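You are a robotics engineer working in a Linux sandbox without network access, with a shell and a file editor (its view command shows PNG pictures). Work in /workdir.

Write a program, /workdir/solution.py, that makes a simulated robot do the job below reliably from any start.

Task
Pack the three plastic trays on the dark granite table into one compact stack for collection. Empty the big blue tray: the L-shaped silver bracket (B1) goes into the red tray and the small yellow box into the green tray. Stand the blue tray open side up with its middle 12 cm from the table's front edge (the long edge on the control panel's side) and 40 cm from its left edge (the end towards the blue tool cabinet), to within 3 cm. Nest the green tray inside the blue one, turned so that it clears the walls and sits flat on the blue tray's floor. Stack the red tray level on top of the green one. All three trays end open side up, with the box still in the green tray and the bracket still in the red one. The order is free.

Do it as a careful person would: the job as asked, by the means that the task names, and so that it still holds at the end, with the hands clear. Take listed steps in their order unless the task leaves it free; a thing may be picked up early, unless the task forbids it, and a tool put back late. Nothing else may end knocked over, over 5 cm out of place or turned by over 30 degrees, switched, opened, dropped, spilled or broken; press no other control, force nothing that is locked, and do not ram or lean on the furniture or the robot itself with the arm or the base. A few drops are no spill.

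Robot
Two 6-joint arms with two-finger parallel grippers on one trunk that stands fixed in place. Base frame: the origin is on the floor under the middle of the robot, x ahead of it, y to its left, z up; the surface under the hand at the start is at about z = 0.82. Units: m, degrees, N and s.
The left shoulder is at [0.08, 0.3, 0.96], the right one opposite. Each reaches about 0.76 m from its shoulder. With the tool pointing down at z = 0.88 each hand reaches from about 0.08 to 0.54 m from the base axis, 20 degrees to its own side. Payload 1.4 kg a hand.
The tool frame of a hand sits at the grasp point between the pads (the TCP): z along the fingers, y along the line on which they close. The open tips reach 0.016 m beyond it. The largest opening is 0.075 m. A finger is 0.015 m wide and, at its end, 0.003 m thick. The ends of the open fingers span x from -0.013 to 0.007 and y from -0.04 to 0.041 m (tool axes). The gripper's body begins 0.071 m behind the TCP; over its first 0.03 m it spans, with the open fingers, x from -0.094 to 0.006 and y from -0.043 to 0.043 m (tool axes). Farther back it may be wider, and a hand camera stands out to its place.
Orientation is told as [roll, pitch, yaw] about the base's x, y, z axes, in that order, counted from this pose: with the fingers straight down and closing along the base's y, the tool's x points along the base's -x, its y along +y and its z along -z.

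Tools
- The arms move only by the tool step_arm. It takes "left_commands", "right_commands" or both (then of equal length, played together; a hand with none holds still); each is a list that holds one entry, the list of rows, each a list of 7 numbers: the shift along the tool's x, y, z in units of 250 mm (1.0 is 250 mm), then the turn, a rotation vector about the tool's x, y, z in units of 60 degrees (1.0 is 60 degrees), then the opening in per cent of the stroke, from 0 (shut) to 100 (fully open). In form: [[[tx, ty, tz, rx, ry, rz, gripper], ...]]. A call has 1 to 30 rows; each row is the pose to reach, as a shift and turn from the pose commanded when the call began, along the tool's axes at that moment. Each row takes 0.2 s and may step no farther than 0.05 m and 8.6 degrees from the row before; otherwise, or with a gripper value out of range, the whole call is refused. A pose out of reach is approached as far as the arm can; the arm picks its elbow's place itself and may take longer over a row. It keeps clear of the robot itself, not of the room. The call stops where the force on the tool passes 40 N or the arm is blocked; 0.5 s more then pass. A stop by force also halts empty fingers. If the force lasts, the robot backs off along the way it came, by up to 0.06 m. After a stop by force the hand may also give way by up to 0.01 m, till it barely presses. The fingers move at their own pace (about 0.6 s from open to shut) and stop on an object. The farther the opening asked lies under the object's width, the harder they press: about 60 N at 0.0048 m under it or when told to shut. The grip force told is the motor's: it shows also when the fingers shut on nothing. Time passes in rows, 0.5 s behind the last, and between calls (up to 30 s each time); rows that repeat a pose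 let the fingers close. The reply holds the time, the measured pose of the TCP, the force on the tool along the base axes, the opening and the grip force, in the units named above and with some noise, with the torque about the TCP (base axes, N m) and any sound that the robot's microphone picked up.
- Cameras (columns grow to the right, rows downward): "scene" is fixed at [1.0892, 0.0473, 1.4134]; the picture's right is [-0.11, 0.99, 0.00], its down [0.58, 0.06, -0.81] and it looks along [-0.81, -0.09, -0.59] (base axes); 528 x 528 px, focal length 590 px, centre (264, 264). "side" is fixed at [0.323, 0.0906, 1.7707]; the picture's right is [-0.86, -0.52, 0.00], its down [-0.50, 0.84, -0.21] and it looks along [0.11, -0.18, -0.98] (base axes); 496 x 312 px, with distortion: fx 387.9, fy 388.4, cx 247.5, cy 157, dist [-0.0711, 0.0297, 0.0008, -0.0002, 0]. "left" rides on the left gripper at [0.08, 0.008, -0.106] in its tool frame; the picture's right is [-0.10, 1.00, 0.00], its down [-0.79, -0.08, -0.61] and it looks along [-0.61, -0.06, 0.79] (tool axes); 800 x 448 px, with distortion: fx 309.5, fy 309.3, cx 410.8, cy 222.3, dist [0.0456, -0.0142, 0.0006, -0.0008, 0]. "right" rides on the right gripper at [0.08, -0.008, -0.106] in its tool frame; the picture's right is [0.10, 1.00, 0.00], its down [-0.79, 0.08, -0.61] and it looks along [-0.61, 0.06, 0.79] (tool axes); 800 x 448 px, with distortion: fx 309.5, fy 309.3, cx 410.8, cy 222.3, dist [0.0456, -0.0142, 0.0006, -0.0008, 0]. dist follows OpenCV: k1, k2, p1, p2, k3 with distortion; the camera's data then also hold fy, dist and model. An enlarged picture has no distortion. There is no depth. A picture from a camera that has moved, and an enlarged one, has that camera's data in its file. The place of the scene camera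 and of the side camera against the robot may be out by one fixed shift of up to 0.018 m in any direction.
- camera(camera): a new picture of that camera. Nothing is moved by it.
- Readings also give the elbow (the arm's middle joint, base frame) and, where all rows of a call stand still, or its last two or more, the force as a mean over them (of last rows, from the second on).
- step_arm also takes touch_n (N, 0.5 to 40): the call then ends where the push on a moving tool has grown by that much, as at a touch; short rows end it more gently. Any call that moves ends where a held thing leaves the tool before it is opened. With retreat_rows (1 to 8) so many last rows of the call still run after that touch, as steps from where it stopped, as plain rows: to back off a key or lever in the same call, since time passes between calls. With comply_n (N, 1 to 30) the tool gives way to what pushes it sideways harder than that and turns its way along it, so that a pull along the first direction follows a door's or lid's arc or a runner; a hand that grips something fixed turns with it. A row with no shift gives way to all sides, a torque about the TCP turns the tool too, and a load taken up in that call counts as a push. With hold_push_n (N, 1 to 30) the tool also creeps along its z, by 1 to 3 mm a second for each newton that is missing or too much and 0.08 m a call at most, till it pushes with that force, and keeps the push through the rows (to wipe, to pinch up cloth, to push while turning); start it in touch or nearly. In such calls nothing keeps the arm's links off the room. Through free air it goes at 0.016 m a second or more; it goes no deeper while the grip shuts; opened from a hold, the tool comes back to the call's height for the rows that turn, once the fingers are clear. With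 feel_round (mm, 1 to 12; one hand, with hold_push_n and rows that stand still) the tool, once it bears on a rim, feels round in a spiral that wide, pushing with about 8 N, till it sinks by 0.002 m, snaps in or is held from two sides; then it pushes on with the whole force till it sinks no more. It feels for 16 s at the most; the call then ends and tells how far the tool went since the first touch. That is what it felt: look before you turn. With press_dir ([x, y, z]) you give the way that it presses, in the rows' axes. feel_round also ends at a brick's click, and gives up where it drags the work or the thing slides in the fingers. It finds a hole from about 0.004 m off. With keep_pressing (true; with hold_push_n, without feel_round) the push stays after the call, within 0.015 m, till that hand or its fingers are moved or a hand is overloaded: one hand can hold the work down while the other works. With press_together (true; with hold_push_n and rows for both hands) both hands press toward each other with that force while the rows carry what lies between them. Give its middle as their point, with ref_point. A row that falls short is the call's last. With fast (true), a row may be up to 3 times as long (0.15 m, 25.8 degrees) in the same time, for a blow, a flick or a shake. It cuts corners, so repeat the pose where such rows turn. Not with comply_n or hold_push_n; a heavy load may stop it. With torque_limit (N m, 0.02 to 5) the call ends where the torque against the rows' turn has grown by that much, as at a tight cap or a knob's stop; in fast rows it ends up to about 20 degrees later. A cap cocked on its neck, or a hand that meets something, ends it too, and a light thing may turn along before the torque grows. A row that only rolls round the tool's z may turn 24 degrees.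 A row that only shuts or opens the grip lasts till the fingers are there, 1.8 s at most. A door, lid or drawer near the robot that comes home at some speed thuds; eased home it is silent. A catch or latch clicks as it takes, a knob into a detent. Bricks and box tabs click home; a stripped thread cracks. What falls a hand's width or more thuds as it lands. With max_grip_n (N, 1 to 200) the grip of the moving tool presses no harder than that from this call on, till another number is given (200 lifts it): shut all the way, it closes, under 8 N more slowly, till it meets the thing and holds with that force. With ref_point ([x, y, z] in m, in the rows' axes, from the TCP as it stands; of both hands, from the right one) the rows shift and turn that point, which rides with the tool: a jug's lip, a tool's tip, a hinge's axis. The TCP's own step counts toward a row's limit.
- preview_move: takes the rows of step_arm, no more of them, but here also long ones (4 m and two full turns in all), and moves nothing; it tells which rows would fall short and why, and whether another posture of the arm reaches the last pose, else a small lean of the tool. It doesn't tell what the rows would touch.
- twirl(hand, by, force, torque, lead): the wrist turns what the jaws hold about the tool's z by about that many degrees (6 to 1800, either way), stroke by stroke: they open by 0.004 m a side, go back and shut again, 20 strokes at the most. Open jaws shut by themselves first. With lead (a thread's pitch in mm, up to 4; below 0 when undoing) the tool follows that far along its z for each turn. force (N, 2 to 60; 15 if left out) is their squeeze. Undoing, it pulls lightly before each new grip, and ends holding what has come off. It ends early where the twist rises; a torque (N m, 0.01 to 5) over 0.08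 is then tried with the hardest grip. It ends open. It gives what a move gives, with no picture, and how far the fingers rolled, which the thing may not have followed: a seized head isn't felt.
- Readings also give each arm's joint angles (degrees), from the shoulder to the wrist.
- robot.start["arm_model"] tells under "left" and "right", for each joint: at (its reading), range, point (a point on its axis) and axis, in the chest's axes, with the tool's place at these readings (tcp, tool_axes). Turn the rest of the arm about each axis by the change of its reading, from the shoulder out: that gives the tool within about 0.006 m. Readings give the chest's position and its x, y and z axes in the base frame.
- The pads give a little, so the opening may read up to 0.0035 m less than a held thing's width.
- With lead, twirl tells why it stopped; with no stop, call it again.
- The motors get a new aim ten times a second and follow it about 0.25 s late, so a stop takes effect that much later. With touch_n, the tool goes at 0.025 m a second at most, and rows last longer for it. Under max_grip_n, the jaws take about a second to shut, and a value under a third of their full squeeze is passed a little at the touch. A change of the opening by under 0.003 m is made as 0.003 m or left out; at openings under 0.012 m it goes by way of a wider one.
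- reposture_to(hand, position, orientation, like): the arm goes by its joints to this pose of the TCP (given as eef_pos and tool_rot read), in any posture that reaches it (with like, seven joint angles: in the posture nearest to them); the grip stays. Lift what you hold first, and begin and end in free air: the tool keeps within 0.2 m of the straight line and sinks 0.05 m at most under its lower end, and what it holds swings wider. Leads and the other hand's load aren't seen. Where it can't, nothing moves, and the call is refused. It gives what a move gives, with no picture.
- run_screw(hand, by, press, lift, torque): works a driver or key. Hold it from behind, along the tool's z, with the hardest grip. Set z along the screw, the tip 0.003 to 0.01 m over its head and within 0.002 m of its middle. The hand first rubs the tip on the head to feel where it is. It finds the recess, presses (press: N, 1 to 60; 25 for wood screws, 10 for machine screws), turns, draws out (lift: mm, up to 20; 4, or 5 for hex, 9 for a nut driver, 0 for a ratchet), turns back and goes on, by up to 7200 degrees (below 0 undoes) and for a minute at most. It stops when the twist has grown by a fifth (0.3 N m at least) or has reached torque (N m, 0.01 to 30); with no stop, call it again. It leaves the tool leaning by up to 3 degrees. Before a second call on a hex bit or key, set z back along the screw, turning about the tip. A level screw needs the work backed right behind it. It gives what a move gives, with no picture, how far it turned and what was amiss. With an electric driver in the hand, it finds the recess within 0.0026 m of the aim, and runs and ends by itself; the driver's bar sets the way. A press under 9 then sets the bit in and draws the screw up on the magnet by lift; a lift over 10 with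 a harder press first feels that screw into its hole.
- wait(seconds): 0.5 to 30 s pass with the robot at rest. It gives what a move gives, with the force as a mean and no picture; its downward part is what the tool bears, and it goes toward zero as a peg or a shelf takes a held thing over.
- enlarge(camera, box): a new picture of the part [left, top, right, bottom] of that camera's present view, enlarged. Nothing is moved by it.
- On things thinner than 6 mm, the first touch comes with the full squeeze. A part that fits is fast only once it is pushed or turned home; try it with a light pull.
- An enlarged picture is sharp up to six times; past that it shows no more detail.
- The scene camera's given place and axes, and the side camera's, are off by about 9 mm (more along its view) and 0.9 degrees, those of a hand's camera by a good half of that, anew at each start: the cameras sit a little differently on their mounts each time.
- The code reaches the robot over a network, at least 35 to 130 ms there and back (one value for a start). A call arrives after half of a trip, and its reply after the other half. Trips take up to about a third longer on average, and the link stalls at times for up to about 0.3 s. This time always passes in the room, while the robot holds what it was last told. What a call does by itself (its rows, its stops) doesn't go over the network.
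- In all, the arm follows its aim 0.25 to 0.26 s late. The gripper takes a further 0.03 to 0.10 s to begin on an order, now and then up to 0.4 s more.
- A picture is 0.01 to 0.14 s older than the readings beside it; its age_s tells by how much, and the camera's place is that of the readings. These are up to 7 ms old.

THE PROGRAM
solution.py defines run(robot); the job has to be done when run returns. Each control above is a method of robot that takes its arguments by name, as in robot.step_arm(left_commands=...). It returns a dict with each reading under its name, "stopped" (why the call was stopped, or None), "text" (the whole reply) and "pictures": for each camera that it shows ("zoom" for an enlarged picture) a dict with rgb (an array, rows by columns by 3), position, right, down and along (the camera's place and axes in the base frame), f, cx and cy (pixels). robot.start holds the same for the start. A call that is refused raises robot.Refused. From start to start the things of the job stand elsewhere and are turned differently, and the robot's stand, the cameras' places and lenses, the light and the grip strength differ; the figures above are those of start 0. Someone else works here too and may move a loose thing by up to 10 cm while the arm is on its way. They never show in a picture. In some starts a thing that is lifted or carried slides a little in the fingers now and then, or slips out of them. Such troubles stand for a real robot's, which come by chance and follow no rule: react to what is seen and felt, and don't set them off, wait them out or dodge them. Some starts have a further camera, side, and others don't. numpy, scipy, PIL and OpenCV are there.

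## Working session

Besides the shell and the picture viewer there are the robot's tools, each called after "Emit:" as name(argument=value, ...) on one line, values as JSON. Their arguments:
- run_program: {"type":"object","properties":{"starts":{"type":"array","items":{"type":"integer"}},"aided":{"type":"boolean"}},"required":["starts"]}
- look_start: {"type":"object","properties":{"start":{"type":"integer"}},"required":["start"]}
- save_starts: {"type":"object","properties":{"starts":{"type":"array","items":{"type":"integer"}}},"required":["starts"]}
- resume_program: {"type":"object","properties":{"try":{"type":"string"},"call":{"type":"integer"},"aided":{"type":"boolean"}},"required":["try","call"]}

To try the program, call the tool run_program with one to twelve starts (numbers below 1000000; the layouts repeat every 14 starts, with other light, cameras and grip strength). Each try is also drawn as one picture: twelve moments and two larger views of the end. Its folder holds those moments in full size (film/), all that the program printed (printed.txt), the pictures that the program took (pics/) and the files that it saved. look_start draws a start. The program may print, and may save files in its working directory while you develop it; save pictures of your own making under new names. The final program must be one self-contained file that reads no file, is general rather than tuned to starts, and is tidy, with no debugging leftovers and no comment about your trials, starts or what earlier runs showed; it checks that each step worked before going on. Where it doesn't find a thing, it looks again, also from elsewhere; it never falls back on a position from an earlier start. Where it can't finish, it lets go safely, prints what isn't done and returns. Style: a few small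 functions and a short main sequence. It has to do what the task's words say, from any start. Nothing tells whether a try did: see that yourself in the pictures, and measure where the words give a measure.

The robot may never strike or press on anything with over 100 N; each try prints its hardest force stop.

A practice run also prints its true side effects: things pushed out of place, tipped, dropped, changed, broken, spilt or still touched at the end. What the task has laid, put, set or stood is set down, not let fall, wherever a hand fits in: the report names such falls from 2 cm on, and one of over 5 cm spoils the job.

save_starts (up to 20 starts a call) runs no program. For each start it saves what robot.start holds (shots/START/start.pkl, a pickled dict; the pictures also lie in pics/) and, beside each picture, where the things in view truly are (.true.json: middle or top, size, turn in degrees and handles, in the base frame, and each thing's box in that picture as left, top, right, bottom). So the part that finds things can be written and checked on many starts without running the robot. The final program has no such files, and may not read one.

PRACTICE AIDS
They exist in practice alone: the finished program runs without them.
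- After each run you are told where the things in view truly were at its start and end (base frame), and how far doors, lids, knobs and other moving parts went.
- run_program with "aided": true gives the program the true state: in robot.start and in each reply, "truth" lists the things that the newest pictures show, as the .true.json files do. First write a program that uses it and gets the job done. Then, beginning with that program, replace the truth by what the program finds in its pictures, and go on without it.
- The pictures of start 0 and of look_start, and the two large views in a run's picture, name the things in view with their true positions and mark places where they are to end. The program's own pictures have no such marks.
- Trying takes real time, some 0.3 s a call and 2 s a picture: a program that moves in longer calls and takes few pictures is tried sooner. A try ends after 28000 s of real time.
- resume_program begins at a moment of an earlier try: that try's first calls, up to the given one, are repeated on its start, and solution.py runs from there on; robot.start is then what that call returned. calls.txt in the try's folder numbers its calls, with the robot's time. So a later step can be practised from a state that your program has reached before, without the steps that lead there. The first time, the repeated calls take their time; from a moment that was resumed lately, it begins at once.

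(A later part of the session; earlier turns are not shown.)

```bash
cd /workdir && sed -n 1,480p solution.py
```

```text
"""Packs the three trays into one stack: blue at its place, green nested in it, red on top.

Lengths are in metres and angles in radians. A pose is a 4 x 4 matrix in the base frame.
The pose of a thing is that of the middle of its underside, with x along its long side.
"""
import collections
import contextlib
import copy
import itertools

import cv2
import numpy as np
from scipy.spatial.distance import cdist
from scipy.spatial.transform import Rotation

DEG = np.pi / 180
FROM_FRONT, FROM_LEFT = 0.12, 0.40       # the blue tray's place on the table
TABLE_Z, BEVEL = 0.82, 0.004             # the table's top, and the width of the bevel round it
ATTEMPTS = 14                            # five moves if nothing goes wrong
WALL, FLOOR = 0.003, 0.004               # thickness of a tray's walls and floor
LEAST_CONTENTS = 0.0003                  # square metres that a thing in a tray covers at the least
STROKE = 0.075
LEAST_ELBOW = 22 * DEG                   # a straighter arm cannot be steered well
JOINT_SLACK = np.radians([0.2, 0.65, 0.3, 0.3, 0.25, 0.35])      # how far friction holds each joint back
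TOOL_DOWN = np.diag([-1.0, 1.0, -1.0])

# One finger in the tool frame, with y counted outward from its pad.
FINGER_INNER = np.array([[5, 0, 16], [-6.4, 0, 13], [-15.4, 0, 3], [-25.3, 0, -12], [-35.5, 0, -28]]) / 1000
FINGER_OUTER = np.array([[6, 2.5, 16], [6.7, 4.1, 6], [5, 7.4, -5], [7, 12.1, -25], [6.4, 21.5, -45]]) / 1000
FINGER_ROOT = np.array([[7, 27, -66], [-60, 0, -66], [-60, 27, -66]]) / 1000
PAD = np.array([-3, 0, 6]) / 1000
BODY = np.array(list(itertools.product((-100, 100), (-60, 60), (-70, -260)))) / 1000
PALM = np.array([[7, -75, -62], [7, 75, -62], [7, 75, -100], [7, -75, -100]]) / 1000

# The bracket's top face about its centre of mass, and its holes (x, y, radius).
BRACKET_CONTOUR = np.array([[-23, -17], [37, -17], [37, 1], [-1, 1], [-1, 29], [-23, 29]]) / 1000
BRACKET_HOLES = np.array([[-12, -8, 5], [27, -9, 3], [-12, 18, 3]]) / 1000

# How many pixels each round of a fit searches to either side of an outline.
WIDE_FIT = (50, 40, 25, 15, 8, 5, 3, 3)
CLOSE_FIT = (8, 8, 5, 3, 3)


class Unfinished(Exception):
    """The job cannot be carried on."""


class Slipped(Exception):
    """The thing is no longer in the fingers."""


# ---------------------------------------------------------------- poses

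def turn(vector):
    return cv2.Rodrigues(np.asarray(vector, float))[0]


def pose_at(position, rotation=np.eye(3)):
    pose = np.eye(4)
    pose[:3, :3], pose[:3, 3] = rotation, position
    return pose


def level_pose(position, yaw=0.0):
    return pose_at(position, turn([0, 0, yaw]))


def raised(pose, height):
    return pose_at([0, 0, height]) @ pose


def shifted(pose, yaw, distance):
    return pose_at([distance * np.cos(yaw), distance * np.sin(yaw), 0]) @ pose


def with_height(pose, z):
    return raised(pose, z - pose[2, 3])


def transform(pose, points):
    return points @ pose[:3, :3].T + pose[:3, 3]


def local(pose, points):
    return (points - pose[:3, 3]) @ pose[:3, :3]


def nudged(pose, step):
    """The pose shifted by step[:3] and turned about its own origin by step[3:]."""
    return pose_at(pose[:3, 3] + step[:3], turn(step[3:]) @ pose[:3, :3])


def difference(pose, origin):
    """The step that nudges origin onto pose."""
    rotation = Rotation.from_matrix(pose[:3, :3] @ origin[:3, :3].T)
    return np.r_[pose[:3, 3] - origin[:3, 3], rotation.as_rotvec()]


def yaw_of(pose):
    return np.arctan2(pose[1, 0], pose[0, 0])


def tilt_of(pose):
    return np.arccos(np.clip(pose[2, 2], -1, 1))


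def apart(a, b):
    """Level distance between two poses."""
    return np.linalg.norm(a[:2, 3] - b[:2, 3])


def off_by(pose, goal):
    """The level miss between two poses, with a turn counted by what it does to a tray's wall."""
    step = difference(pose, goal)
    return max(np.linalg.norm(step[:2]), 0.06 * np.linalg.norm(step[3:]))


def doubt(across, height, tilt, yaw):
    """Standard deviations of a pose, from millimetres and degrees."""
    return np.r_[np.array([across, across, height]) / 1000, np.array([tilt, tilt, yaw]) * DEG]


# ---------------------------------------------------------------- things

class Thing:
    """Something to be moved. holds lists (x, y, tool yaw, width, cost) of the ways to pinch it.

    An item, which is a thing but no tray, can lie in a second way. flip scales its shape to that one.
    """

    def __init__(self, name, colour, size, contour, holds, flip=None):
        is_tray = self.is_tray = flip is None
        self.name, self.colour, self.size, self.holds, self.flip = name, colour, np.array(size), holds, flip
        ring = along(contour, 0.02, True)
        self.skin = np.vstack([at_height(ring, 0.001), at_height(ring, size[2] - 0.001)])
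        ring = along(contour, 0.003, True)
        self.solid = at_height(np.vstack([ring, ring - WALL * np.sign(ring) if is_tray else filling(contour)]), size[2])
        self.pose = None       # None until it is found
        self.base = None       # the tray that it is in or on
        self.flat = False      # known to rest level on its base or on the table
        self.lost = True       # not seen where it should be
        self.face = 1          # -1 while it lies upside down or on its side

    @property
    def top(self):
        return transform(self.pose, self.skin)[:, 2].max()

    def rides_on(self, other):
        return self.base is not None and (self.base is other or self.base.rides_on(other))

    def turn_over(self):
        scale = np.array(self.flip, float) ** self.face
        self.face, self.size = -self.face, self.size * np.abs(scale)
        self.skin, self.solid = self.skin * scale, self.solid * scale
        self.holds = [(x, y * scale[1], yaw, width if yaw else width * abs(scale[1]), cost)
                      for x, y, yaw, width, cost in self.holds]

    def hides(self, eye, points):
        """Which of the points a wall or the floor of this tray hides from the eye."""
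        eye = local(self.pose, eye)
        rays = local(self.pose, points) - eye + 1e-9

        def crossing(inset, bottom):
            half = self.size[:2] / 2 - inset
            low, high = (np.r_[-half, bottom] - eye) / rays, (np.r_[half, self.size[2]] - eye) / rays
            return np.minimum(low, high).max(1), np.maximum(low, high).min(1)
        (enters, leaves), (enters_hollow, leaves_hollow) = crossing(0, 0), crossing(WALL, FLOOR - 0.001)
        strikes = np.where((enters_hollow <= enters) & (enters_hollow < leaves_hollow), leaves_hollow, enters)
        return (0 < enters) & (enters < leaves) & (strikes < 1)


def make_tray(colour, length, width, height):
    x, y = (length - WALL) / 2, (width - WALL) / 2
    holds = []
    for side, share in itertools.product((1, -1), (0, 0.3, -0.3, 0.55, -0.55)):
        cost = 10 * share ** 2
        holds += [(side * x, share * y, 90 * DEG, WALL, cost), (share * x, side * y, 0, WALL, cost)]
    return Thing(colour + " tray", colour, (length, width, height), rounded(length, width, 0.008), holds)


def make_box():
    holds = [(0, 0, 0, 0.022, 0), (0.015, 0, 0, 0.022, 2), (-0.015, 0, 0, 0.022, 2), (0, 0, 90 * DEG, 0.06, 5)]
    return Thing("yellow box", "yellow", (0.06, 0.022, 0.016), rounded(0.059, 0.021, 0.001), holds, (1, 8 / 11, 11 / 8))


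def make_bracket():
    holds = [(-0.012, 0.017, 90 * DEG, 0.022, 0), (0.017, -0.008, 0, 0.018, 0),
             (-0.012, 0.006, 0, 0.046, 2), (0.007, -0.008, 90 * DEG, 0.06, 5),
             (-0.015, 0.01, 90 * DEG, 0.022, 8), (0.013, -0.011, 0, 0.018, 8)]
    return Thing("bracket", "silver", (0.06, 0.046, 0.015), BRACKET_CONTOUR, holds, (1, -1, 1))


def rounded(length, width, radius):
    angles = (np.arange(4)[:, None] * 90 + np.linspace(0, 90, 4)) * DEG
    middles = (np.array([length, width]) / 2 - radius) * np.array([[1, 1], [-1, 1], [-1, -1], [1, -1]])
    return (middles[:, None] + radius * np.stack([np.cos(angles), np.sin(angles)], -1)).reshape(-1, 2)


def filling(contour):
    """Points within the contour."""
    polygon = contour.astype(np.float32)
    return [point for point in grid(0.04, 0.004).reshape(-1, 2) if cv2.pointPolygonTest(polygon, point, False) > 0]


def along(corners, spacing, closed=False):
    """Points on the line through the corners, at most spacing apart."""
    ends = np.roll(corners, -1, 0) if closed else corners[1:]
    return np.vstack([np.linspace(a, b, int(np.linalg.norm(b - a) / spacing) + 1, endpoint=False)
                      for a, b in zip(corners, ends)])


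def grid(half, spacing):
    ticks = np.arange(-round(half / spacing), round(half / spacing) + 1) * spacing
    return np.stack(np.meshgrid(ticks, ticks), -1)


def at_height(points, z):
    return np.concatenate([points, np.full(points.shape[:-1] + (1,), z)], -1)


def overlap(thing, pose, other, margin):
    """Whether the thing, seen from above at this pose, comes within margin of the other."""
    a = transform(pose, thing.skin + margin * np.sign(thing.skin) * [1, 1, 0])
    hulls = [cv2.convexHull(np.float32(1000 * points[:, :2])) for points in (a, transform(other.pose, other.skin))]
    return cv2.intersectConvexConvex(*hulls)[0] > 0


# ---------------------------------------------------------------- pictures

class View:
    """An undistorted picture. The camera sits at mount on a carrier whose pose may be refined."""

    def __init__(self, picture, pose, mount=np.eye(4)):
        self.pose, self.mount = pose, mount
        self.focal = np.array([picture["f"], picture.get("fy", picture["f"])])
        self.centre = np.array([picture["cx"], picture["cy"]])
        image = np.asarray(picture["rgb"], np.float32)
        self.open = np.ones(image.shape[:2], np.float32)
        if "dist" in picture:
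            lens = np.vstack([np.c_[np.diag(self.focal), self.centre], [0, 0, 1]])
            image, self.open = (cv2.undistort(part, lens, np.asarray(picture["dist"], float))
                                for part in (image, self.open))
        self.open = cv2.erode(self.open, np.ones((3, 3)), borderValue=0)
        self.image = white_balanced(cv2.GaussianBlur(image, (0, 0), 0.8))
        r, g, b = cv2.split(self.image)
        white, light = self.image.min(2), self.image.max(2) + 40
        # Each map passes 1 where a pixel has that colour.
        self.colours = {"red": (r - np.maximum(g, b)) / light / 0.25,
                        "green": np.minimum(g - r, 3 * (g - 0.8 * b)) / light / 0.16,
                        "blue": np.minimum(b - r, 3 * (b - g)) / light / 0.25,
                        "yellow": (np.minimum(r, g) - b) / light / 0.18,
                        "silver": white / np.maximum(0.7 * (light - 40), 1.3 * np.median(white) + 1)}

    @property
    def camera(self):
        return self.pose @ self.mount

    def pixels(self, points):
        inside = local(self.camera, points)
        return inside[..., :2] / np.maximum(inside[..., 2:], 1e-3) * self.focal + self.centre

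    def on_plane(self, pixels, z):
        """Where the pixels' rays meet the level plane at height z; far away if they never do."""
        rays = np.c_[(pixels - self.centre) / self.focal, np.ones(len(pixels))] @ self.camera[:3, :3].T
        eye = self.camera[:3, 3]
        return eye + rays * ((z - eye[2]) / np.minimum(rays[:, 2], -1e-3))[:, None]

    def cover(self, points):
        """Marks the convex hull of the points as blocking the view."""
        hull = cv2.convexHull(self.pixels(points).round().astype(np.int32))
        cv2.fillConvexPoly(self.open, hull, 0)
        cv2.polylines(self.open, [hull], True, 0, 7)

    def shows(self, points, trays):
        visible = sample(self.open, self.pixels(points)) > 0.99
        for tray in trays:
            visible &= ~tray.hides(self.camera[:3, 3], points)
        return visible


def white_balanced(image):
    some = image[::4, ::4].reshape(-1, 3)
    light = some.max(1)
    grey = some[(np.ptp(some, axis=1) < 0.25 * light) & (light > 50) & (light < 235)]
    return image / np.median(grey / grey.mean(1, keepdims=True), 0) if len(grey) else image


def sample(image, pixels):
    """The image's values at the pixels; zero outside it."""
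    flat = np.clip(pixels, -9, 9999).astype(np.float32).reshape(-1, 2)
    rows = np.resize(flat, (len(flat) // 256 + 1, 256, 2))
    values = cv2.remap(image, rows, None, cv2.INTER_LINEAR).reshape((-1,) + image.shape[2:])
    return values[:len(flat)].reshape(pixels.shape[:-1] + image.shape[2:])


def camera_pose(picture):
    return pose_at(picture["position"], np.c_[picture["right"], picture["down"], picture["along"]])


# ---------------------------------------------------------------- fitting outlines

Match = collections.namedtuple("Match", "score share pose")


def outline(view, thing, trays):
    """The visible points of the thing's silhouette, and its outward normals in the picture."""
    skin = transform(thing.pose, thing.skin)
    skin = skin[local(view.camera, skin)[:, 2] > 0.02]
    if len(skin) < 8:
        return np.zeros((0, 3)), np.zeros((0, 2))
    hull = cv2.convexHull(view.pixels(skin).astype(np.float32), returnPoints=False).ravel()
    points = along(skin[hull], thing.size[0] / 40, True)
    step = view.pixels(np.roll(points, -1, 0)) - view.pixels(points)
    normals = step[:, ::-1] * [1, -1] / (np.linalg.norm(step, axis=1, keepdims=True) + 1e-9)
    points = (points + np.roll(points, -1, 0)) / 2
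    keep = view.shows(points, [tray for tray in trays if tray is not thing])
    return points[keep], normals[keep]


def edges(view, thing, trays, reach):
    """The outline, and how many pixels out along each normal the thing's colour ends; NaN where it doesn't.

    Points where the colour ends only because another tray covers it are left out.
    """
    points, normals = outline(view, thing, trays)
    if not len(points):
        return points, normals, np.zeros(0)
    offsets = np.arange(-reach - 3, reach + 4)
    pixels = view.pixels(points)[:, None] + offsets[:, None] * normals[:, None]
    colour, free = sample(view.colours[thing.colour], pixels), sample(view.open, pixels) > 0.99
    ends = (colour[:, 3:-4] > 1) & (colour[:, 4:-3] <= 1) & free[:, 1:-6] & free[:, 6:-1]
    window = ends.shape[1] + 2 - ends[:, ::-1].argmax(1)[:, None] + np.arange(-2, 3)
    fall = np.take_along_axis(np.maximum(-np.diff(colour), 0), window, 1) ** 2 + 1e-9
    gaps = np.where(ends.any(1), (fall * (offsets[window] + 0.5)).sum(1) / fall.sum(1), np.nan)
    beyond = view.on_plane(view.pixels(points) + (np.nan_to_num(gaps)[:, None] + 3) * normals, points[:, 2])
    keep = view.shows(beyond, [tray for tray in trays if tray is not thing])
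    return points[keep], normals[keep], gaps[keep]


def slack(view, points):
    """By how many pixels an outline may miss at these points and still be right: a pixel and a millimetre."""
    return 1 + 0.001 * view.focal[0] / local(view.camera, points)[:, 2]


def agreement(view, thing, trays):
    """The share of the thing's visible outline that the picture bears out, and the count of such points."""
    points, _, gaps = edges(view, thing, trays, 4)
    count = np.sum(np.abs(gaps) < slack(view, points))
    return count / max(len(gaps), 1), count


def outline_equations(view, thing, trays, reach):
    """Weighted rows: the gap in pixels, and how a step of the thing or of the camera's carrier closes it."""
    points, normals, gaps = edges(view, thing, trays, reach)
    points, normals, gaps = (part[np.isfinite(gaps)] for part in (points, normals, gaps))
    inside = local(view.camera, points)
    slope = normals * view.focal / inside[:, 2:]
    slope = np.c_[slope, -(slope * inside[:, :2]).sum(1) / inside[:, 2]] @ view.camera[:3, :3].T
    by_thing, by_view = (np.c_[slope, np.cross(points - body.pose[:3, 3], slope)] for body in (thing, view))
    scale = np.maximum(reach / 3, 0.8 * slack(view, points))
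    weight = 1 / (1 + (gaps / scale) ** 2) / np.sqrt(scale) / 1.5
    rows = weight[:, None] * np.c_[gaps, by_thing, -by_view]
    # Blur makes all of an outline look a little wide or narrow, so what the gaps have in common counts less.
    total = weight @ weight + 1e-9
    rows -= (1 - (1 + total) ** -0.5) / total * np.outer(weight, weight @ rows)
    return rows[:, 0], rows[:, 1:7], rows[:, 7:]


def fit(sightings, priors, trays, reaches):
    """Moves the things and views in priors, {body: (pose, doubt)}, till the outlines match the pictures."""
    slot = {body: slice(6 * i, 6 * i + 6) for i, body in enumerate(priors)}
    for reach in reaches:
        rows = [np.diag(np.concatenate([1 / spread for _, spread in priors.values()]))]
        gaps = [difference(pose, body.pose) / spread for body, (pose, spread) in priors.items()]
        for view, thing in sightings:
            gap, by_thing, by_view = outline_equations(view, thing, trays, reach)
            rows.append(np.zeros((len(gap), 6 * len(priors))))
            gaps.append(gap)
            for body, block in ((thing, by_thing), (view, by_view)):
                if body in slot:
                    rows[-1][:, slot[body]] = block
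        step = np.linalg.lstsq(np.vstack(rows), np.concatenate(gaps), rcond=None)[0]
        for body in priors:
            body.pose = nudged(body.pose, step[slot[body]])


def follow(view, thing, trays, start, spread, reaches=WIDE_FIT, body=None):
    """Fits one body, by default the thing, from the pose start on and leaves it as it was. Returns a Match."""
    body = body or thing
    known, body.pose = body.pose, start
    fit([(view, thing)], {body: (start, spread)}, trays, reaches)
    share, count = agreement(view, thing, trays)
    pose, body.pose = body.pose, known
    return Match(share ** 3 * np.sqrt(count) if share > 0.6 and count > 25 else 0, share, pose)


def patches(view, thing, near, radius):
    """Places on the plane of the pose near, within radius of it, where the thing's colour shows."""
    mask = np.uint8((view.colours[thing.colour] > 1) & (view.open > 0.99))
    _, _, stats, middles = cv2.connectedComponentsWithStats(mask)
    areas, places = stats[1:, cv2.CC_STAT_AREA], view.on_plane(middles[1:], near[2, 3] + thing.size[2] / 2)
    close = (np.linalg.norm(places[:, :2] - near[:2, 3], axis=1) < radius) & (areas > 40)
    return at_height(places[close][np.argsort(-areas[close])[:3], :2], near[2, 3])


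def find_outline(view, thing, trays, near, radius, spread):
    """The best Match of the thing within radius of the pose near, turned any way."""
    starts = [level_pose(place, yaw_of(near) + yaw * DEG)
              for place in patches(view, thing, near, radius) for yaw in range(0, 180, 30)]
    matches = [follow(view, thing, trays, start, spread) for start in [near] + starts]
    best = max(matches, key=lambda match: match.score)
    crosswise = follow(view, thing, trays, best.pose @ level_pose([0, 0, 0], 90 * DEG), spread)
    best = max(best, crosswise, key=lambda match: match.score)
    if best.pose[:3, 0] @ near[:3, 0] < 0:
        return best._replace(pose=best.pose @ level_pose([0, 0, 0], np.pi))
    return best


# ---------------------------------------------------------------- the bracket, the fingers, the table

def bracket_pattern(face, yaw):
    """The bracket from above in millimetre pixels, bright with dark holes, and a mask round it."""
    def pixels(points):
        return np.int32(np.round((points * [1, face] @ turn([0, 0, yaw])[:2, :2].T * 1000 + 46) * 16))
    top = cv2.fillPoly(np.zeros((93, 93), np.uint8), [pixels(BRACKET_CONTOUR)], 255, cv2.LINE_AA, 4)
    mask = np.float32(cv2.dilate(np.uint8(top > 127), cv2.getStructuringElement(cv2.MORPH_ELLIPSE, (11, 11))))
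    for x, y, radius in BRACKET_HOLES:
        cv2.circle(top, pixels(np.array([x, y])), int(radius * 16000), 0, -1, cv2.LINE_AA, 4)
    return cv2.GaussianBlur(np.float32(top), (0, 0), 1.2) * mask / 255, mask


def match_bracket(view, trays, face, near, radius, yaws):
    """The best correlation of the bracket's pattern with the picture round the pose near, and its pose."""
    def total(image, kernel):
        return cv2.matchTemplate(image, kernel, cv2.TM_CCORR)
    points = transform(near, at_height(grid(radius + 0.046, 0.001), 0.015))
    seen = np.float32(view.shows(points.reshape(-1, 3), trays if radius < 0.02 else []).reshape(points.shape[:2]))
    white = seen * sample(view.image.min(2), view.pixels(points)) / 255
    best = 0, near
    for yaw in yaws:
        top, mask = bracket_pattern(face, yaw)
        count = total(seen, mask) + 1
        mean_white, mean_top = total(white, mask) / count, total(seen, top) / count
        spread_white = np.maximum(total(white ** 2, mask) / count - mean_white ** 2, 0.002)
        spread_top = np.maximum(total(seen, top ** 2) / count - mean_top ** 2, 0.05)
        score = (total(white, top) / count - mean_white * mean_top) / np.sqrt(spread_white * spread_top)
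        _, peak, _, place = cv2.minMaxLoc(score * np.minimum(count / mask.sum() / 0.75, 1))
        if peak > best[0]:
            best = peak, near @ level_pose(np.r_[np.array(place) / 1000 - radius, 0], yaw)
    return best


def find_bracket(view, bracket, trays, near, radius):
    """The bracket's pose as the picture shows it, within radius of near and by preference at near; or None."""
    fine, face = np.arange(-10, 11, 2) * DEG, bracket.face
    best, pose = match_bracket(view, trays, face, near, 0.012, fine)
    for side, least in ((face, 0), (-face, 0.8)):
        if radius and best < 0.8:
            _, rough = match_bracket(view, trays, side, near, radius, np.arange(0, 360, 12) * DEG)
            score, found = match_bracket(view, trays, side, rough, 0.012, fine)
            if score > max(best, least):
                best, pose, face = score, found, side
    if face != bracket.face:
        bracket.turn_over()
    return pose if best > 0.68 else None


def contents(view, tray, trays):
    """The area of the tray's opening that shows something other than its own colour; NaN if it is hidden."""
    points = grid(0.1, 0.002).reshape(-1, 2)
    points = points[np.all(np.abs(points) < tray.size[:2] / 2 - 0.008, axis=1)]
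    points = transform(tray.pose, at_height(points, tray.size[2]))
    seen = view.shows(points, [other for other in trays if other is not tray])
    foreign = seen & (sample(view.colours[tray.colour], view.pixels(points)) < 1)
    return foreign.sum() * 0.002 ** 2 if seen.mean() > 0.8 else np.nan


def upstanding(views, item):
    """The points near an item, too high for it to lie flat, at which the pictures agree that it is; or None."""
    plane = item.pose[:2, 3] + grid(0.08, 0.002).reshape(-1, 2)
```

```bash
cd /workdir && sed -n 480,930p solution.py
```

```text
    plane = item.pose[:2, 3] + grid(0.08, 0.002).reshape(-1, 2)
    points = np.vstack([at_height(plane, TABLE_Z + z) for z in np.arange(0.022, 0.062, 0.002)])
    votes = sum(view.shows(points, []) * np.where(sample(view.colours[item.colour], view.pixels(points)) > 1, 1, -2)
                for view in views)
    points = points[votes >= 3]
    if len(points) > 30:
        middle = points[np.argmin(np.linalg.norm(points - np.median(points, 0), axis=1))]
        return points[np.linalg.norm(points - middle, axis=1) < 0.04]


def both_fingers(points, gap):
    return [(points + [0, gap / 2, 0]) * [1, side, 1] for side in (1, -1)]


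def true_mount(views, gap):
    """A hand camera's mount, shifted till the fingers' outline lies on the edges in its pictures."""
    view = views[0]
    line = along(np.vstack([FINGER_INNER[::-1], FINGER_OUTER]), 0.003)
    fingers = [local(view.mount, finger) for finger in both_fingers(line, gap)]
    steps = np.vstack([np.gradient(finger[:, :2] / finger[:, 2:], axis=0) for finger in fingers])
    normals = steps[:, ::-1] * [1, -1] / np.linalg.norm(steps, axis=1, keepdims=True)
    shift = np.zeros(3)
    for spacing, blur in ((0.0013, 1.3), (0.0002, 0.5)):
        shifts = shift + spacing * np.array(list(itertools.product(range(-10, 11), repeat=3))) * [1, 1, 2]
        points = np.vstack(fingers) - shifts[:, None]
        pixels = points[..., :2] / points[..., 2:] * view.focal + view.centre
        score = 0
        for each in views:
            image = cv2.GaussianBlur(np.log(each.image.mean(2) + 20), (0, 0), blur)
            slope = sample(np.dstack(np.gradient(image)[::-1]), pixels)
            score += np.tanh(np.abs((slope * normals).sum(-1)) / 0.08).mean(1)
        shift = shifts[np.argmax(score)]
    return view.mount @ pose_at(shift)


def table_edge(view, trays, start, span, turns):
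    """The first long straight edge met on the table's plane along the x axis of the pose start.

    Returns a pose on it, with x pointing off the table, or None. span is the stretch of y looked at.
    """
    image = np.log(view.image.mean(2) + 20)
    outward, sideways = np.arange(0, 0.45, 0.001), np.arange(*span, 0.003)
    plane = at_height(np.stack(np.meshgrid(outward, sideways), -1), 0)
    scores = []
    for yaw in turns:
        points = transform(start @ level_pose([0, 0, 0], yaw), plane)
        seen = view.shows(points.reshape(-1, 3), trays).reshape(points.shape[:2])
        seen = cv2.erode(np.uint8(seen), np.ones((3, 11)))
        slope = np.gradient(cv2.blur(sample(image, view.pixels(points)), (1, 7)), axis=1)
        scores.append((seen * np.tanh(np.abs(slope) / 0.03) ** 2).sum(0) / np.maximum(seen.sum(0), 60))
    best = np.max(scores, 0)
    if best.max() < 0.45:
        return None
    first = np.argmax(best > max(0.45, 0.7 * best.max()))
    first += np.argmax(best[first:first + 8])
    return start @ level_pose([0, 0, 0], turns[np.argmax(scores, 0)[first]]) @ pose_at([outward[first], 0, 0])


# ---------------------------------------------------------------- the hands

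def heading(tool):
    """The tool's yaw: zero with the fingers closing along the base's y."""
    return np.arctan2(-tool[0, 1], tool[1, 1])


def tool_pose(position, yaw, pitch):
    """Fingers down, turned by yaw and leaning forward by pitch."""
    return pose_at(position, turn([0, 0, yaw]) @ turn([0, -pitch, 0]) @ TOOL_DOWN)


def backed(tool, distance):
    """The tool drawn back on the level, so that its camera sees what is under the fingers."""
    return shifted(tool, heading(tool), -distance)


def between(start, end, share, pivot):
    """A tool pose on the way: the pivot (tool frame) goes straight and the wrist never turns the long way."""
    yaws = heading(start), heading(end)
    leans = [turn([0, 0, -yaw]) @ pose[:3, :3] for yaw, pose in zip(yaws, (start, end))]
    lean = turn(share * Rotation.from_matrix(leans[1] @ leans[0].T).as_rotvec()) @ leans[0]
    rotation = turn([0, 0, yaws[0] + share * (yaws[1] - yaws[0])]) @ lean
    middle = (1 - share) * transform(start, pivot) + share * transform(end, pivot)
    return pose_at(middle - rotation @ pivot, rotation)


def split(start, end):
    """The fewest poses that lead from start to end in steps that one row may take."""
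    step = difference(end, start)
    count = int(max(np.linalg.norm(step[:3]) / 0.045, np.linalg.norm(step[3:]) / (7.5 * DEG))) + 1
    return [nudged(start, step * (i + 1) / count) for i in range(count)]


class Arm:
    """The kinematics of one arm, from the robot's own model."""

    def __init__(self, model, chest):
        turning = self.turning = np.any(model["axis"], axis=1)
        self.rest = np.radians(model["at"])[turning]
        self.limits = (np.radians(model["range"])[turning] + [4 * DEG, -4 * DEG]).T
        self.limits[0, 2] = LEAST_ELBOW
        self.axes, self.points = np.array(model["axis"])[turning], np.array(model["point"])[turning] + chest
        self.tool = pose_at(np.add(model["tcp"], chest), np.transpose(model["tool_axes"]))

    def forward(self, joints):
        """The tool's pose and its Jacobian."""
        link, axes, points = np.eye(4), [], []
        for axis, point, angle in zip(self.axes, self.points, joints - self.rest):
            axes.append(link[:3, :3] @ axis)
            points.append(transform(link, point))
            rotation = turn(axis * angle)
            link = link @ pose_at(point - rotation @ point, rotation)
        tool = link @ self.tool
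        return tool, np.c_[np.cross(axes, tool[:3, 3] - points), axes].T

    def solve(self, pose, joints):
        """The joint angles near the given ones that bring the tool nearest to the pose, and what is left over."""
        weights, best = np.array([1, 1, 1, 0.2, 0.2, 0.2]), (joints, np.inf)
        while best[1] > 0.0001:
            tool, jacobian = self.forward(joints)
            gap, jacobian = weights * difference(pose, tool), weights[:, None] * jacobian
            if np.linalg.norm(gap) > 0.97 * best[1]:
                break
            best, free = (joints, np.linalg.norm(gap)), np.ones(6, bool)
            for _ in range(2):
                step = (jacobian * free).T @ np.linalg.solve(jacobian * free @ jacobian.T + 2e-4 * np.eye(6), gap)
                free = np.clip(joints + step, *self.limits) != joints
            joints = np.clip(joints + step / max(1, 2 * np.abs(step).max()), *self.limits)
        return best

    def bearing(self, pose):
        """The direction of the pose from the shoulder, and its level distance."""
        x, y, _ = pose[:3, 3] - self.points[0]
        return np.arctan2(y, x), np.hypot(x, y)

    def reaches(self, pose, spare):
        """Whether the tool gets to the pose, and spare farther out from the shoulder."""
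        yaw, _ = self.bearing(pose)
        ahead = np.cos(heading(pose) - yaw) > np.cos(125 * DEG)
        return ahead and self.solve(shifted(pose, yaw, spare), self.rest)[1] < 0.001


class Hand:
    """One hand. Its true pose is its reading nudged by error, which each of its pictures renews."""

    def __init__(self, robot, side):
        self.robot, self.side, self.sign = robot, side, 1 if side == "left" else -1
        self.arm = Arm(robot.start["arm_model"][side], robot.start["chest position"])
        self.error = self.usual_error = np.zeros(6)
        self.lead = np.zeros(6)
        self.opening, self.held, self.in_hand, self.last_view = STROKE, None, None, None
        self.read(robot.start)
        self.mount = self.told_mount = np.linalg.inv(self.reading) @ camera_pose(robot.start["pictures"][side])
        self.home = tool_pose([0.36, self.sign * 0.37, 1.03], -self.sign * 35 * DEG, 15 * DEG)

    def read(self, reply):
        rotation = Rotation.from_euler("xyz", reply[self.side + "_tool_rot"], degrees=True).as_matrix()
        self.reading = pose_at(reply[self.side + "_eef_pos"], rotation @ TOOL_DOWN)
        self.joints = np.radians(reply[self.side + "_joint angles"])[self.arm.turning]
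        self.gap = reply[self.side + "_finger_gap"]

    @property
    def pose(self):
        return nudged(self.reading, self.error)

    def reaches(self, pose, spare=0.0):
        return self.arm.reaches(nudged(pose, -self.error), spare)

    def play(self, poses, **options):
        """Runs rows given as poses in the frame of the commanded pose. Says whether they ran to their end."""
        percent = float(np.clip(100 * self.opening / STROKE, 0, 100))
        steps = [difference(pose, np.eye(4)) / np.repeat([0.25, 60 * DEG], 3) for pose in poses]
        reply = self.robot.step_arm(**{self.side + "_commands": [[[*step.tolist(), percent] for step in steps]]},
                                    **options)
        self.read(reply)
        if reply["stopped"]:
            self.lead = np.zeros(6)
        return not reply["stopped"]

    def move(self, target, stride=0.02):
        """Eases to the target at about stride a row. Says whether it went unhindered.

        Each joint is told to go a little farther the way it turns, to make up for its friction.
        """
        start = self.pose
        pivot = self.in_hand[:3, 3] if self.held else np.zeros(3)
        way = [between(start, target, share, pivot) for share in np.linspace(0, 1, 9)]
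        lengths = np.array([difference(b, a) for a, b in zip(way, way[1:])]).reshape(8, 2, 3)
        count = int(8 * (np.linalg.norm(lengths, axis=2) / [stride, min(4, 300 * stride) * DEG]).max()) + 2
        shares = np.linspace(0, 1, count + 1)[1:]
        joints = self.arm.solve(self.reading, self.joints)[0]
        commands = [self.arm.forward(joints + self.lead)[0]]
        for share in np.r_[shares ** 2 * (3 - 2 * shares), 1]:
            last, joints = joints, self.arm.solve(nudged(between(start, target, share, pivot), -self.error), joints)[0]
            self.lead = np.clip(self.lead + 6 * (joints - last), -JOINT_SLACK, JOINT_SLACK)
            commands += split(commands[-1], self.arm.forward(joints + self.lead)[0])
        return all(self.play(np.linalg.inv(commands[first]) @ commands[first + 1:first + 31])
                   for first in range(0, len(commands) - 1, 30))

    def settle(self, target, within, stride=0.012):
        """Moves to the target and makes up for what the soft joints leave over."""
        for _ in range(3):
            if not self.move(target, stride):
                return False
            if np.linalg.norm(difference(target, self.pose)[:3]) < within:
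                break
        return True

    def grip(self, opening, force=200):
        self.opening = opening
        self.play([np.eye(4)] * 2, max_grip_n=force)

    def view(self, picture=None):
        """The hand camera's picture, with the parts that the gripper hides marked."""
        picture = picture or self.robot.camera(camera=self.side)["pictures"][self.side]
        self.reading = camera_pose(picture) @ np.linalg.inv(self.told_mount)
        view = View(picture, self.pose, self.mount)
        self.cover(view, PALM)
        self.last_view = view
        return view

    def cover(self, view, body):
        """Marks what the fingers and the gripper's body hide in the view."""
        tips, roots = np.vstack([FINGER_INNER[:4], FINGER_OUTER[:3]]), np.vstack([FINGER_INNER[2:], FINGER_OUTER[2:]])
        for part in both_fingers(tips, self.gap) + both_fingers(np.vstack([roots, FINGER_ROOT]), self.gap) + [body]:
            view.cover(transform(self.pose, part))

    def parts(self, opening):
        """Points on the fingers and under the camera, in the tool frame."""
        depths = np.linspace(-0.045, 0.016, 21)
        far, thick = (np.interp(depths, line[::-1, 2], line[::-1, axis])
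                      for line, axis in ((FINGER_INNER, 0), (FINGER_OUTER, 1)))
        finger = np.array([(x, y, z) for z, end, t in zip(depths, far, thick)
                           for x in np.arange(0.007, end - 0.002, -0.004) for y in (0, t)])
        camera = self.mount[:3, 3] + 0.018 * np.array(list(itertools.product((-1, 0, 1), repeat=3)))
        return np.vstack(both_fingers(finger, opening) + [camera])


# ---------------------------------------------------------------- what is where

WORKPLACE = level_pose([0.5, 0, TABLE_Z])


class World:
    """The five things, the blue tray's place and the cameras that keep track of them."""

    def __init__(self, robot):
        self.robot = robot
        self.hands = Hand(robot, "left"), Hand(robot, "right")
        self.blue = make_tray("blue", 0.19, 0.135, 0.028)
        self.green = make_tray("green", 0.125, 0.11, 0.035)
        self.red = make_tray("red", 0.125, 0.11, 0.035)
        self.box, self.bracket = make_box(), make_bracket()
        self.things = self.blue, self.green, self.red, self.box, self.bracket
        self.loads = (self.bracket, self.red), (self.box, self.green)
        self.place = None
        self.scene_pose = camera_pose(robot.start["pictures"]["scene"])

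    @property
    def known(self):
        return [thing for thing in self.things if thing.pose is not None]

    @property
    def trays(self):
        return [thing for thing in self.known if thing.is_tray]

    @property
    def missing(self):
        return [thing for thing in self.things if thing.lost]

    def shift(self, thing, pose):
        """Moves a thing and what rides on it."""
        for rider in self.known:
            if rider.rides_on(thing):
                rider.pose = pose @ np.linalg.inv(thing.pose) @ rider.pose
        thing.pose = pose

    def support(self, thing, pose):
        """The tray that would bear the thing at this pose (None for the table), and the height it gives."""
        options = [(None, TABLE_Z)]
        for tray in self.trays:
            over = np.all(np.abs(local(tray.pose, pose[:3, 3])[:2]) < tray.size[:2] / 2)
            z = tray.pose[2, 3] + (FLOOR if thing.size[0] < tray.size[0] else tray.size[2])
            if over and tray is not thing and not tray.rides_on(thing) and z < pose[2, 3] + 0.015:
                options.append((tray, z))
        return max(options, key=lambda option: option[1])

    def seat(self, thing):
        """Notes what a thing rests on, and levels its pose if it lies flat there."""
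        thing.base, z = self.support(thing, thing.pose)
        thing.flat = not thing.is_tray or (tilt_of(thing.pose) < 4 * DEG and abs(thing.pose[2, 3] - z) < 0.007)
        if thing.flat:
            self.shift(thing, level_pose([*thing.pose[:2, 3], z], yaw_of(thing.pose)))

    def buried(self, thing):
        """Whether the thing is in a tray and under another, so that too little of it shows to search for it."""
        return thing.base is not None and any(tray.base in (thing, thing.base) and tray is not thing
                                              for tray in self.trays)

    def nearer_hand(self, pose):
        return self.hands[int(pose[1, 3] < 0)]

    def in_sight(self, view, thing):
        return thing.pose is None or len(outline(view, thing, self.trays)[0]) > 40

    @property
    def loose(self):
        """The things that no hand carries."""
        held = [hand.held for hand in self.hands if hand.held]
        return [thing for thing in self.things if not any(thing is load or thing.rides_on(load) for load in held)]

    def search(self, view, thing, radius):
        """The thing's pose where the picture shows it within radius of where it was, or None."""
        near = thing.pose
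        if near is None:
            near = WORKPLACE if thing.is_tray else raised(self.blue.pose, FLOOR)
            radius = 0.55 if thing.is_tray else radius
        if thing is self.bracket:
            return find_bracket(view, thing, self.trays, near, radius)
        kept = follow(view, thing, self.trays, near, doubt(2, 0.5, 0.3, 2), CLOSE_FIT)
        if kept.score and (kept.share > 0.8 or not radius or not thing.lost):
            return kept.pose
        if not radius:
            moved = follow(view, thing, self.trays, near, doubt(8, 0.5, 0.3, 8))
            return moved.pose if moved.score and off_by(moved.pose, near) < 0.02 else None
        level = level_pose([*near[:2, 3], self.support(thing, near)[1]], yaw_of(near))
        lying = find_outline(view, thing, self.trays, level, radius, doubt(30, 1, 0.5, 30))
        matches = [kept._replace(score=1.3 * kept.score), lying._replace(score=1.15 * lying.score)]
        if thing.is_tray and lying.share < 0.85:
            matches.append(find_outline(view, thing, self.trays, near, radius, doubt(30, 10, 10, 30)))
        best = max(matches, key=lambda match: match.score)
        return best.pose if best.score > 3 or (best.score and best is matches[0]) else None

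    def locate(self, view, thing, radius):
        """Brings the thing's pose up to date from the picture. Says whether it was found."""
        for _ in range(2):
            pose = self.search(view, thing, radius)
            if pose is None and thing is self.box:
                thing.turn_over()
                pose = self.search(view, thing, radius)
                if pose is None:
                    thing.turn_over()
            if pose is None:
                return False
            self.shift(thing, pose)
            self.seat(thing)
            thing.lost = False
            if abs(thing.pose[2, 3] - pose[2, 3]) < 0.002:
                break
        return True

    def scan(self, view, things=None):
        """Searches a picture for the things, by default all that are loose. Returns those found."""
        return [thing for thing in (self.loose if things is None else things)
                if (thing.is_tray or self.blue.pose is not None) and not self.buried(thing)
                and self.in_sight(view, thing) and self.locate(view, thing, 0.16)]

    def stands(self, view, tray):
        """Whether the picture shows the tray about where it is thought to be."""
        match = follow(view, tray, self.trays, tray.pose, doubt(8, 4, 2, 3) if tray.flat else doubt(8, 8, 8, 8))
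        return match.score > 0 and off_by(match.pose, tray.pose) < (0.016 if tray in self.loose else 0.035)

    def find_hand(self, hand, view):
        """The hand's rough pose, by the standing tray that its picture shows best."""
        trays, masked = [tray for tray in self.trays if tray in self.loose], copy.copy(view)
        masked.open = view.open.copy()
        if hand.held:
            masked.cover(transform(hand.pose @ hand.in_hand, hand.held.skin))
        matches = [follow(masked, tray, trays, hand.pose, doubt(5, 5, 2.5, 2.5), body=masked)
                   for tray in trays if tray.flat and self.in_sight(masked, tray)]
        matches = [match for match in matches if np.linalg.norm(difference(match.pose, hand.reading)[:3]) < 0.03]
        return max(matches + [Match(4, 0, hand.pose)], key=lambda match: match.score).pose

    def look(self, hand, around=None):
        """Refines the hand's pose and those of the things by its picture. Returns the things seen.

        With a pose around, the scene camera's picture of that part counts too.
        """
        view, held = hand.view(), hand.held
        expected = nudged(hand.reading, 0.7 * hand.error + 0.3 * hand.usual_error)
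        view.pose = self.find_hand(hand, view)
        if held:
            self.shift(held, view.pose @ hand.in_hand)
            if held.is_tray:
                self.shift(held, follow(view, held, self.trays, held.pose, doubt(5, 5, 5, 3)).pose)
        views = [view] if around is None else [view, self.scene_view(around)]
        before = {tray: tray.pose for tray in self.trays
                  if any(self.in_sight(each, tray) and self.stands(each, tray) for each in views)}
        priors = {tray: (tray.pose, doubt(1, 0.3, 0.1, 0.5) if tray.flat else doubt(5, 5, 4, 4)) for tray in before}
        priors[view] = expected, doubt(4, 4, 2, 2)
        fit(list(itertools.product(views, before)), priors, self.trays, WIDE_FIT[2:])
        hand.error = difference(view.pose, hand.reading)
        fitted = {tray: tray.pose for tray in self.trays if tray in before}
        for tray in fitted:
            tray.pose = before[tray]
        for tray, pose in fitted.items():
            self.shift(tray, pose)
            if tray in self.loose:
                self.seat(tray)
        if held in fitted:
            hand.in_hand = np.linalg.inv(hand.pose) @ held.pose
        elif held:
            self.shift(held, hand.pose @ hand.in_hand)
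        items = [thing for thing in self.loose if not thing.is_tray and thing.pose is not None]
        return list(fitted) + [item for item in items if self.in_sight(view, item) and self.locate(view, item, 0)]

    def scene_view(self, around=None):
        """The scene camera's picture, enlarged round a pose if one is given and in the picture."""
        box = np.zeros((2, 2), int)
        if around is not None:
            whole = View(self.robot.start["pictures"]["scene"], self.scene_pose)
            corners = whole.pixels(around[:3, 3] + at_height(grid(0.16, 0.16), 0)).reshape(-1, 2)
            box = np.clip([corners.min(0), corners.max(0)], 0, whole.open.shape[::-1]).astype(int)
        if np.diff(box, axis=0).min() > 30:
            picture = self.robot.enlarge(camera="scene", box=box.ravel().tolist())["pictures"]["zoom"]
        else:
            picture = self.robot.camera(camera="scene")["pictures"]["scene"]
        view = View(picture, self.scene_pose)
        for hand in self.hands:
            hand.cover(view, BODY)
        return view


def rise_clear(world, hand):
    """Draws the hand straight up till it is over everything."""
    clear = max([thing.top for thing in world.known] + [TABLE_Z + 0.035]) + 0.04
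    for _ in range(3):
        if hand.pose[2, 3] < clear - 0.012:
            hand.move(with_height(hand.pose, clear), 0.01)
    if hand.pose[2, 3] < clear - 0.035:
        raise Unfinished(f"the {hand.side} hand cannot rise")


def park(world, hand):
    rise_clear(world, hand)
    hand.opening = STROKE
    if np.linalg.norm(difference(hand.home, hand.pose)[:3]) > 0.03:
        hand.settle(hand.home, 0.03, 0.02)


def first_view(world, hand):
    """Parks the hand, and learns from its fingers in two pictures where its camera really sits."""
    first = hand.view(world.robot.start["pictures"][hand.side])
    park(world, hand)
    view = hand.view()
    hand.mount = view.mount = true_mount([first, view], hand.gap)
    return view


def line_up(world, scene, views):
    """Finds the trays, and fits the poses of the scene camera and of the hands to them."""
    for view, tray in itertools.product([scene] + views, world.things[:3]):
```

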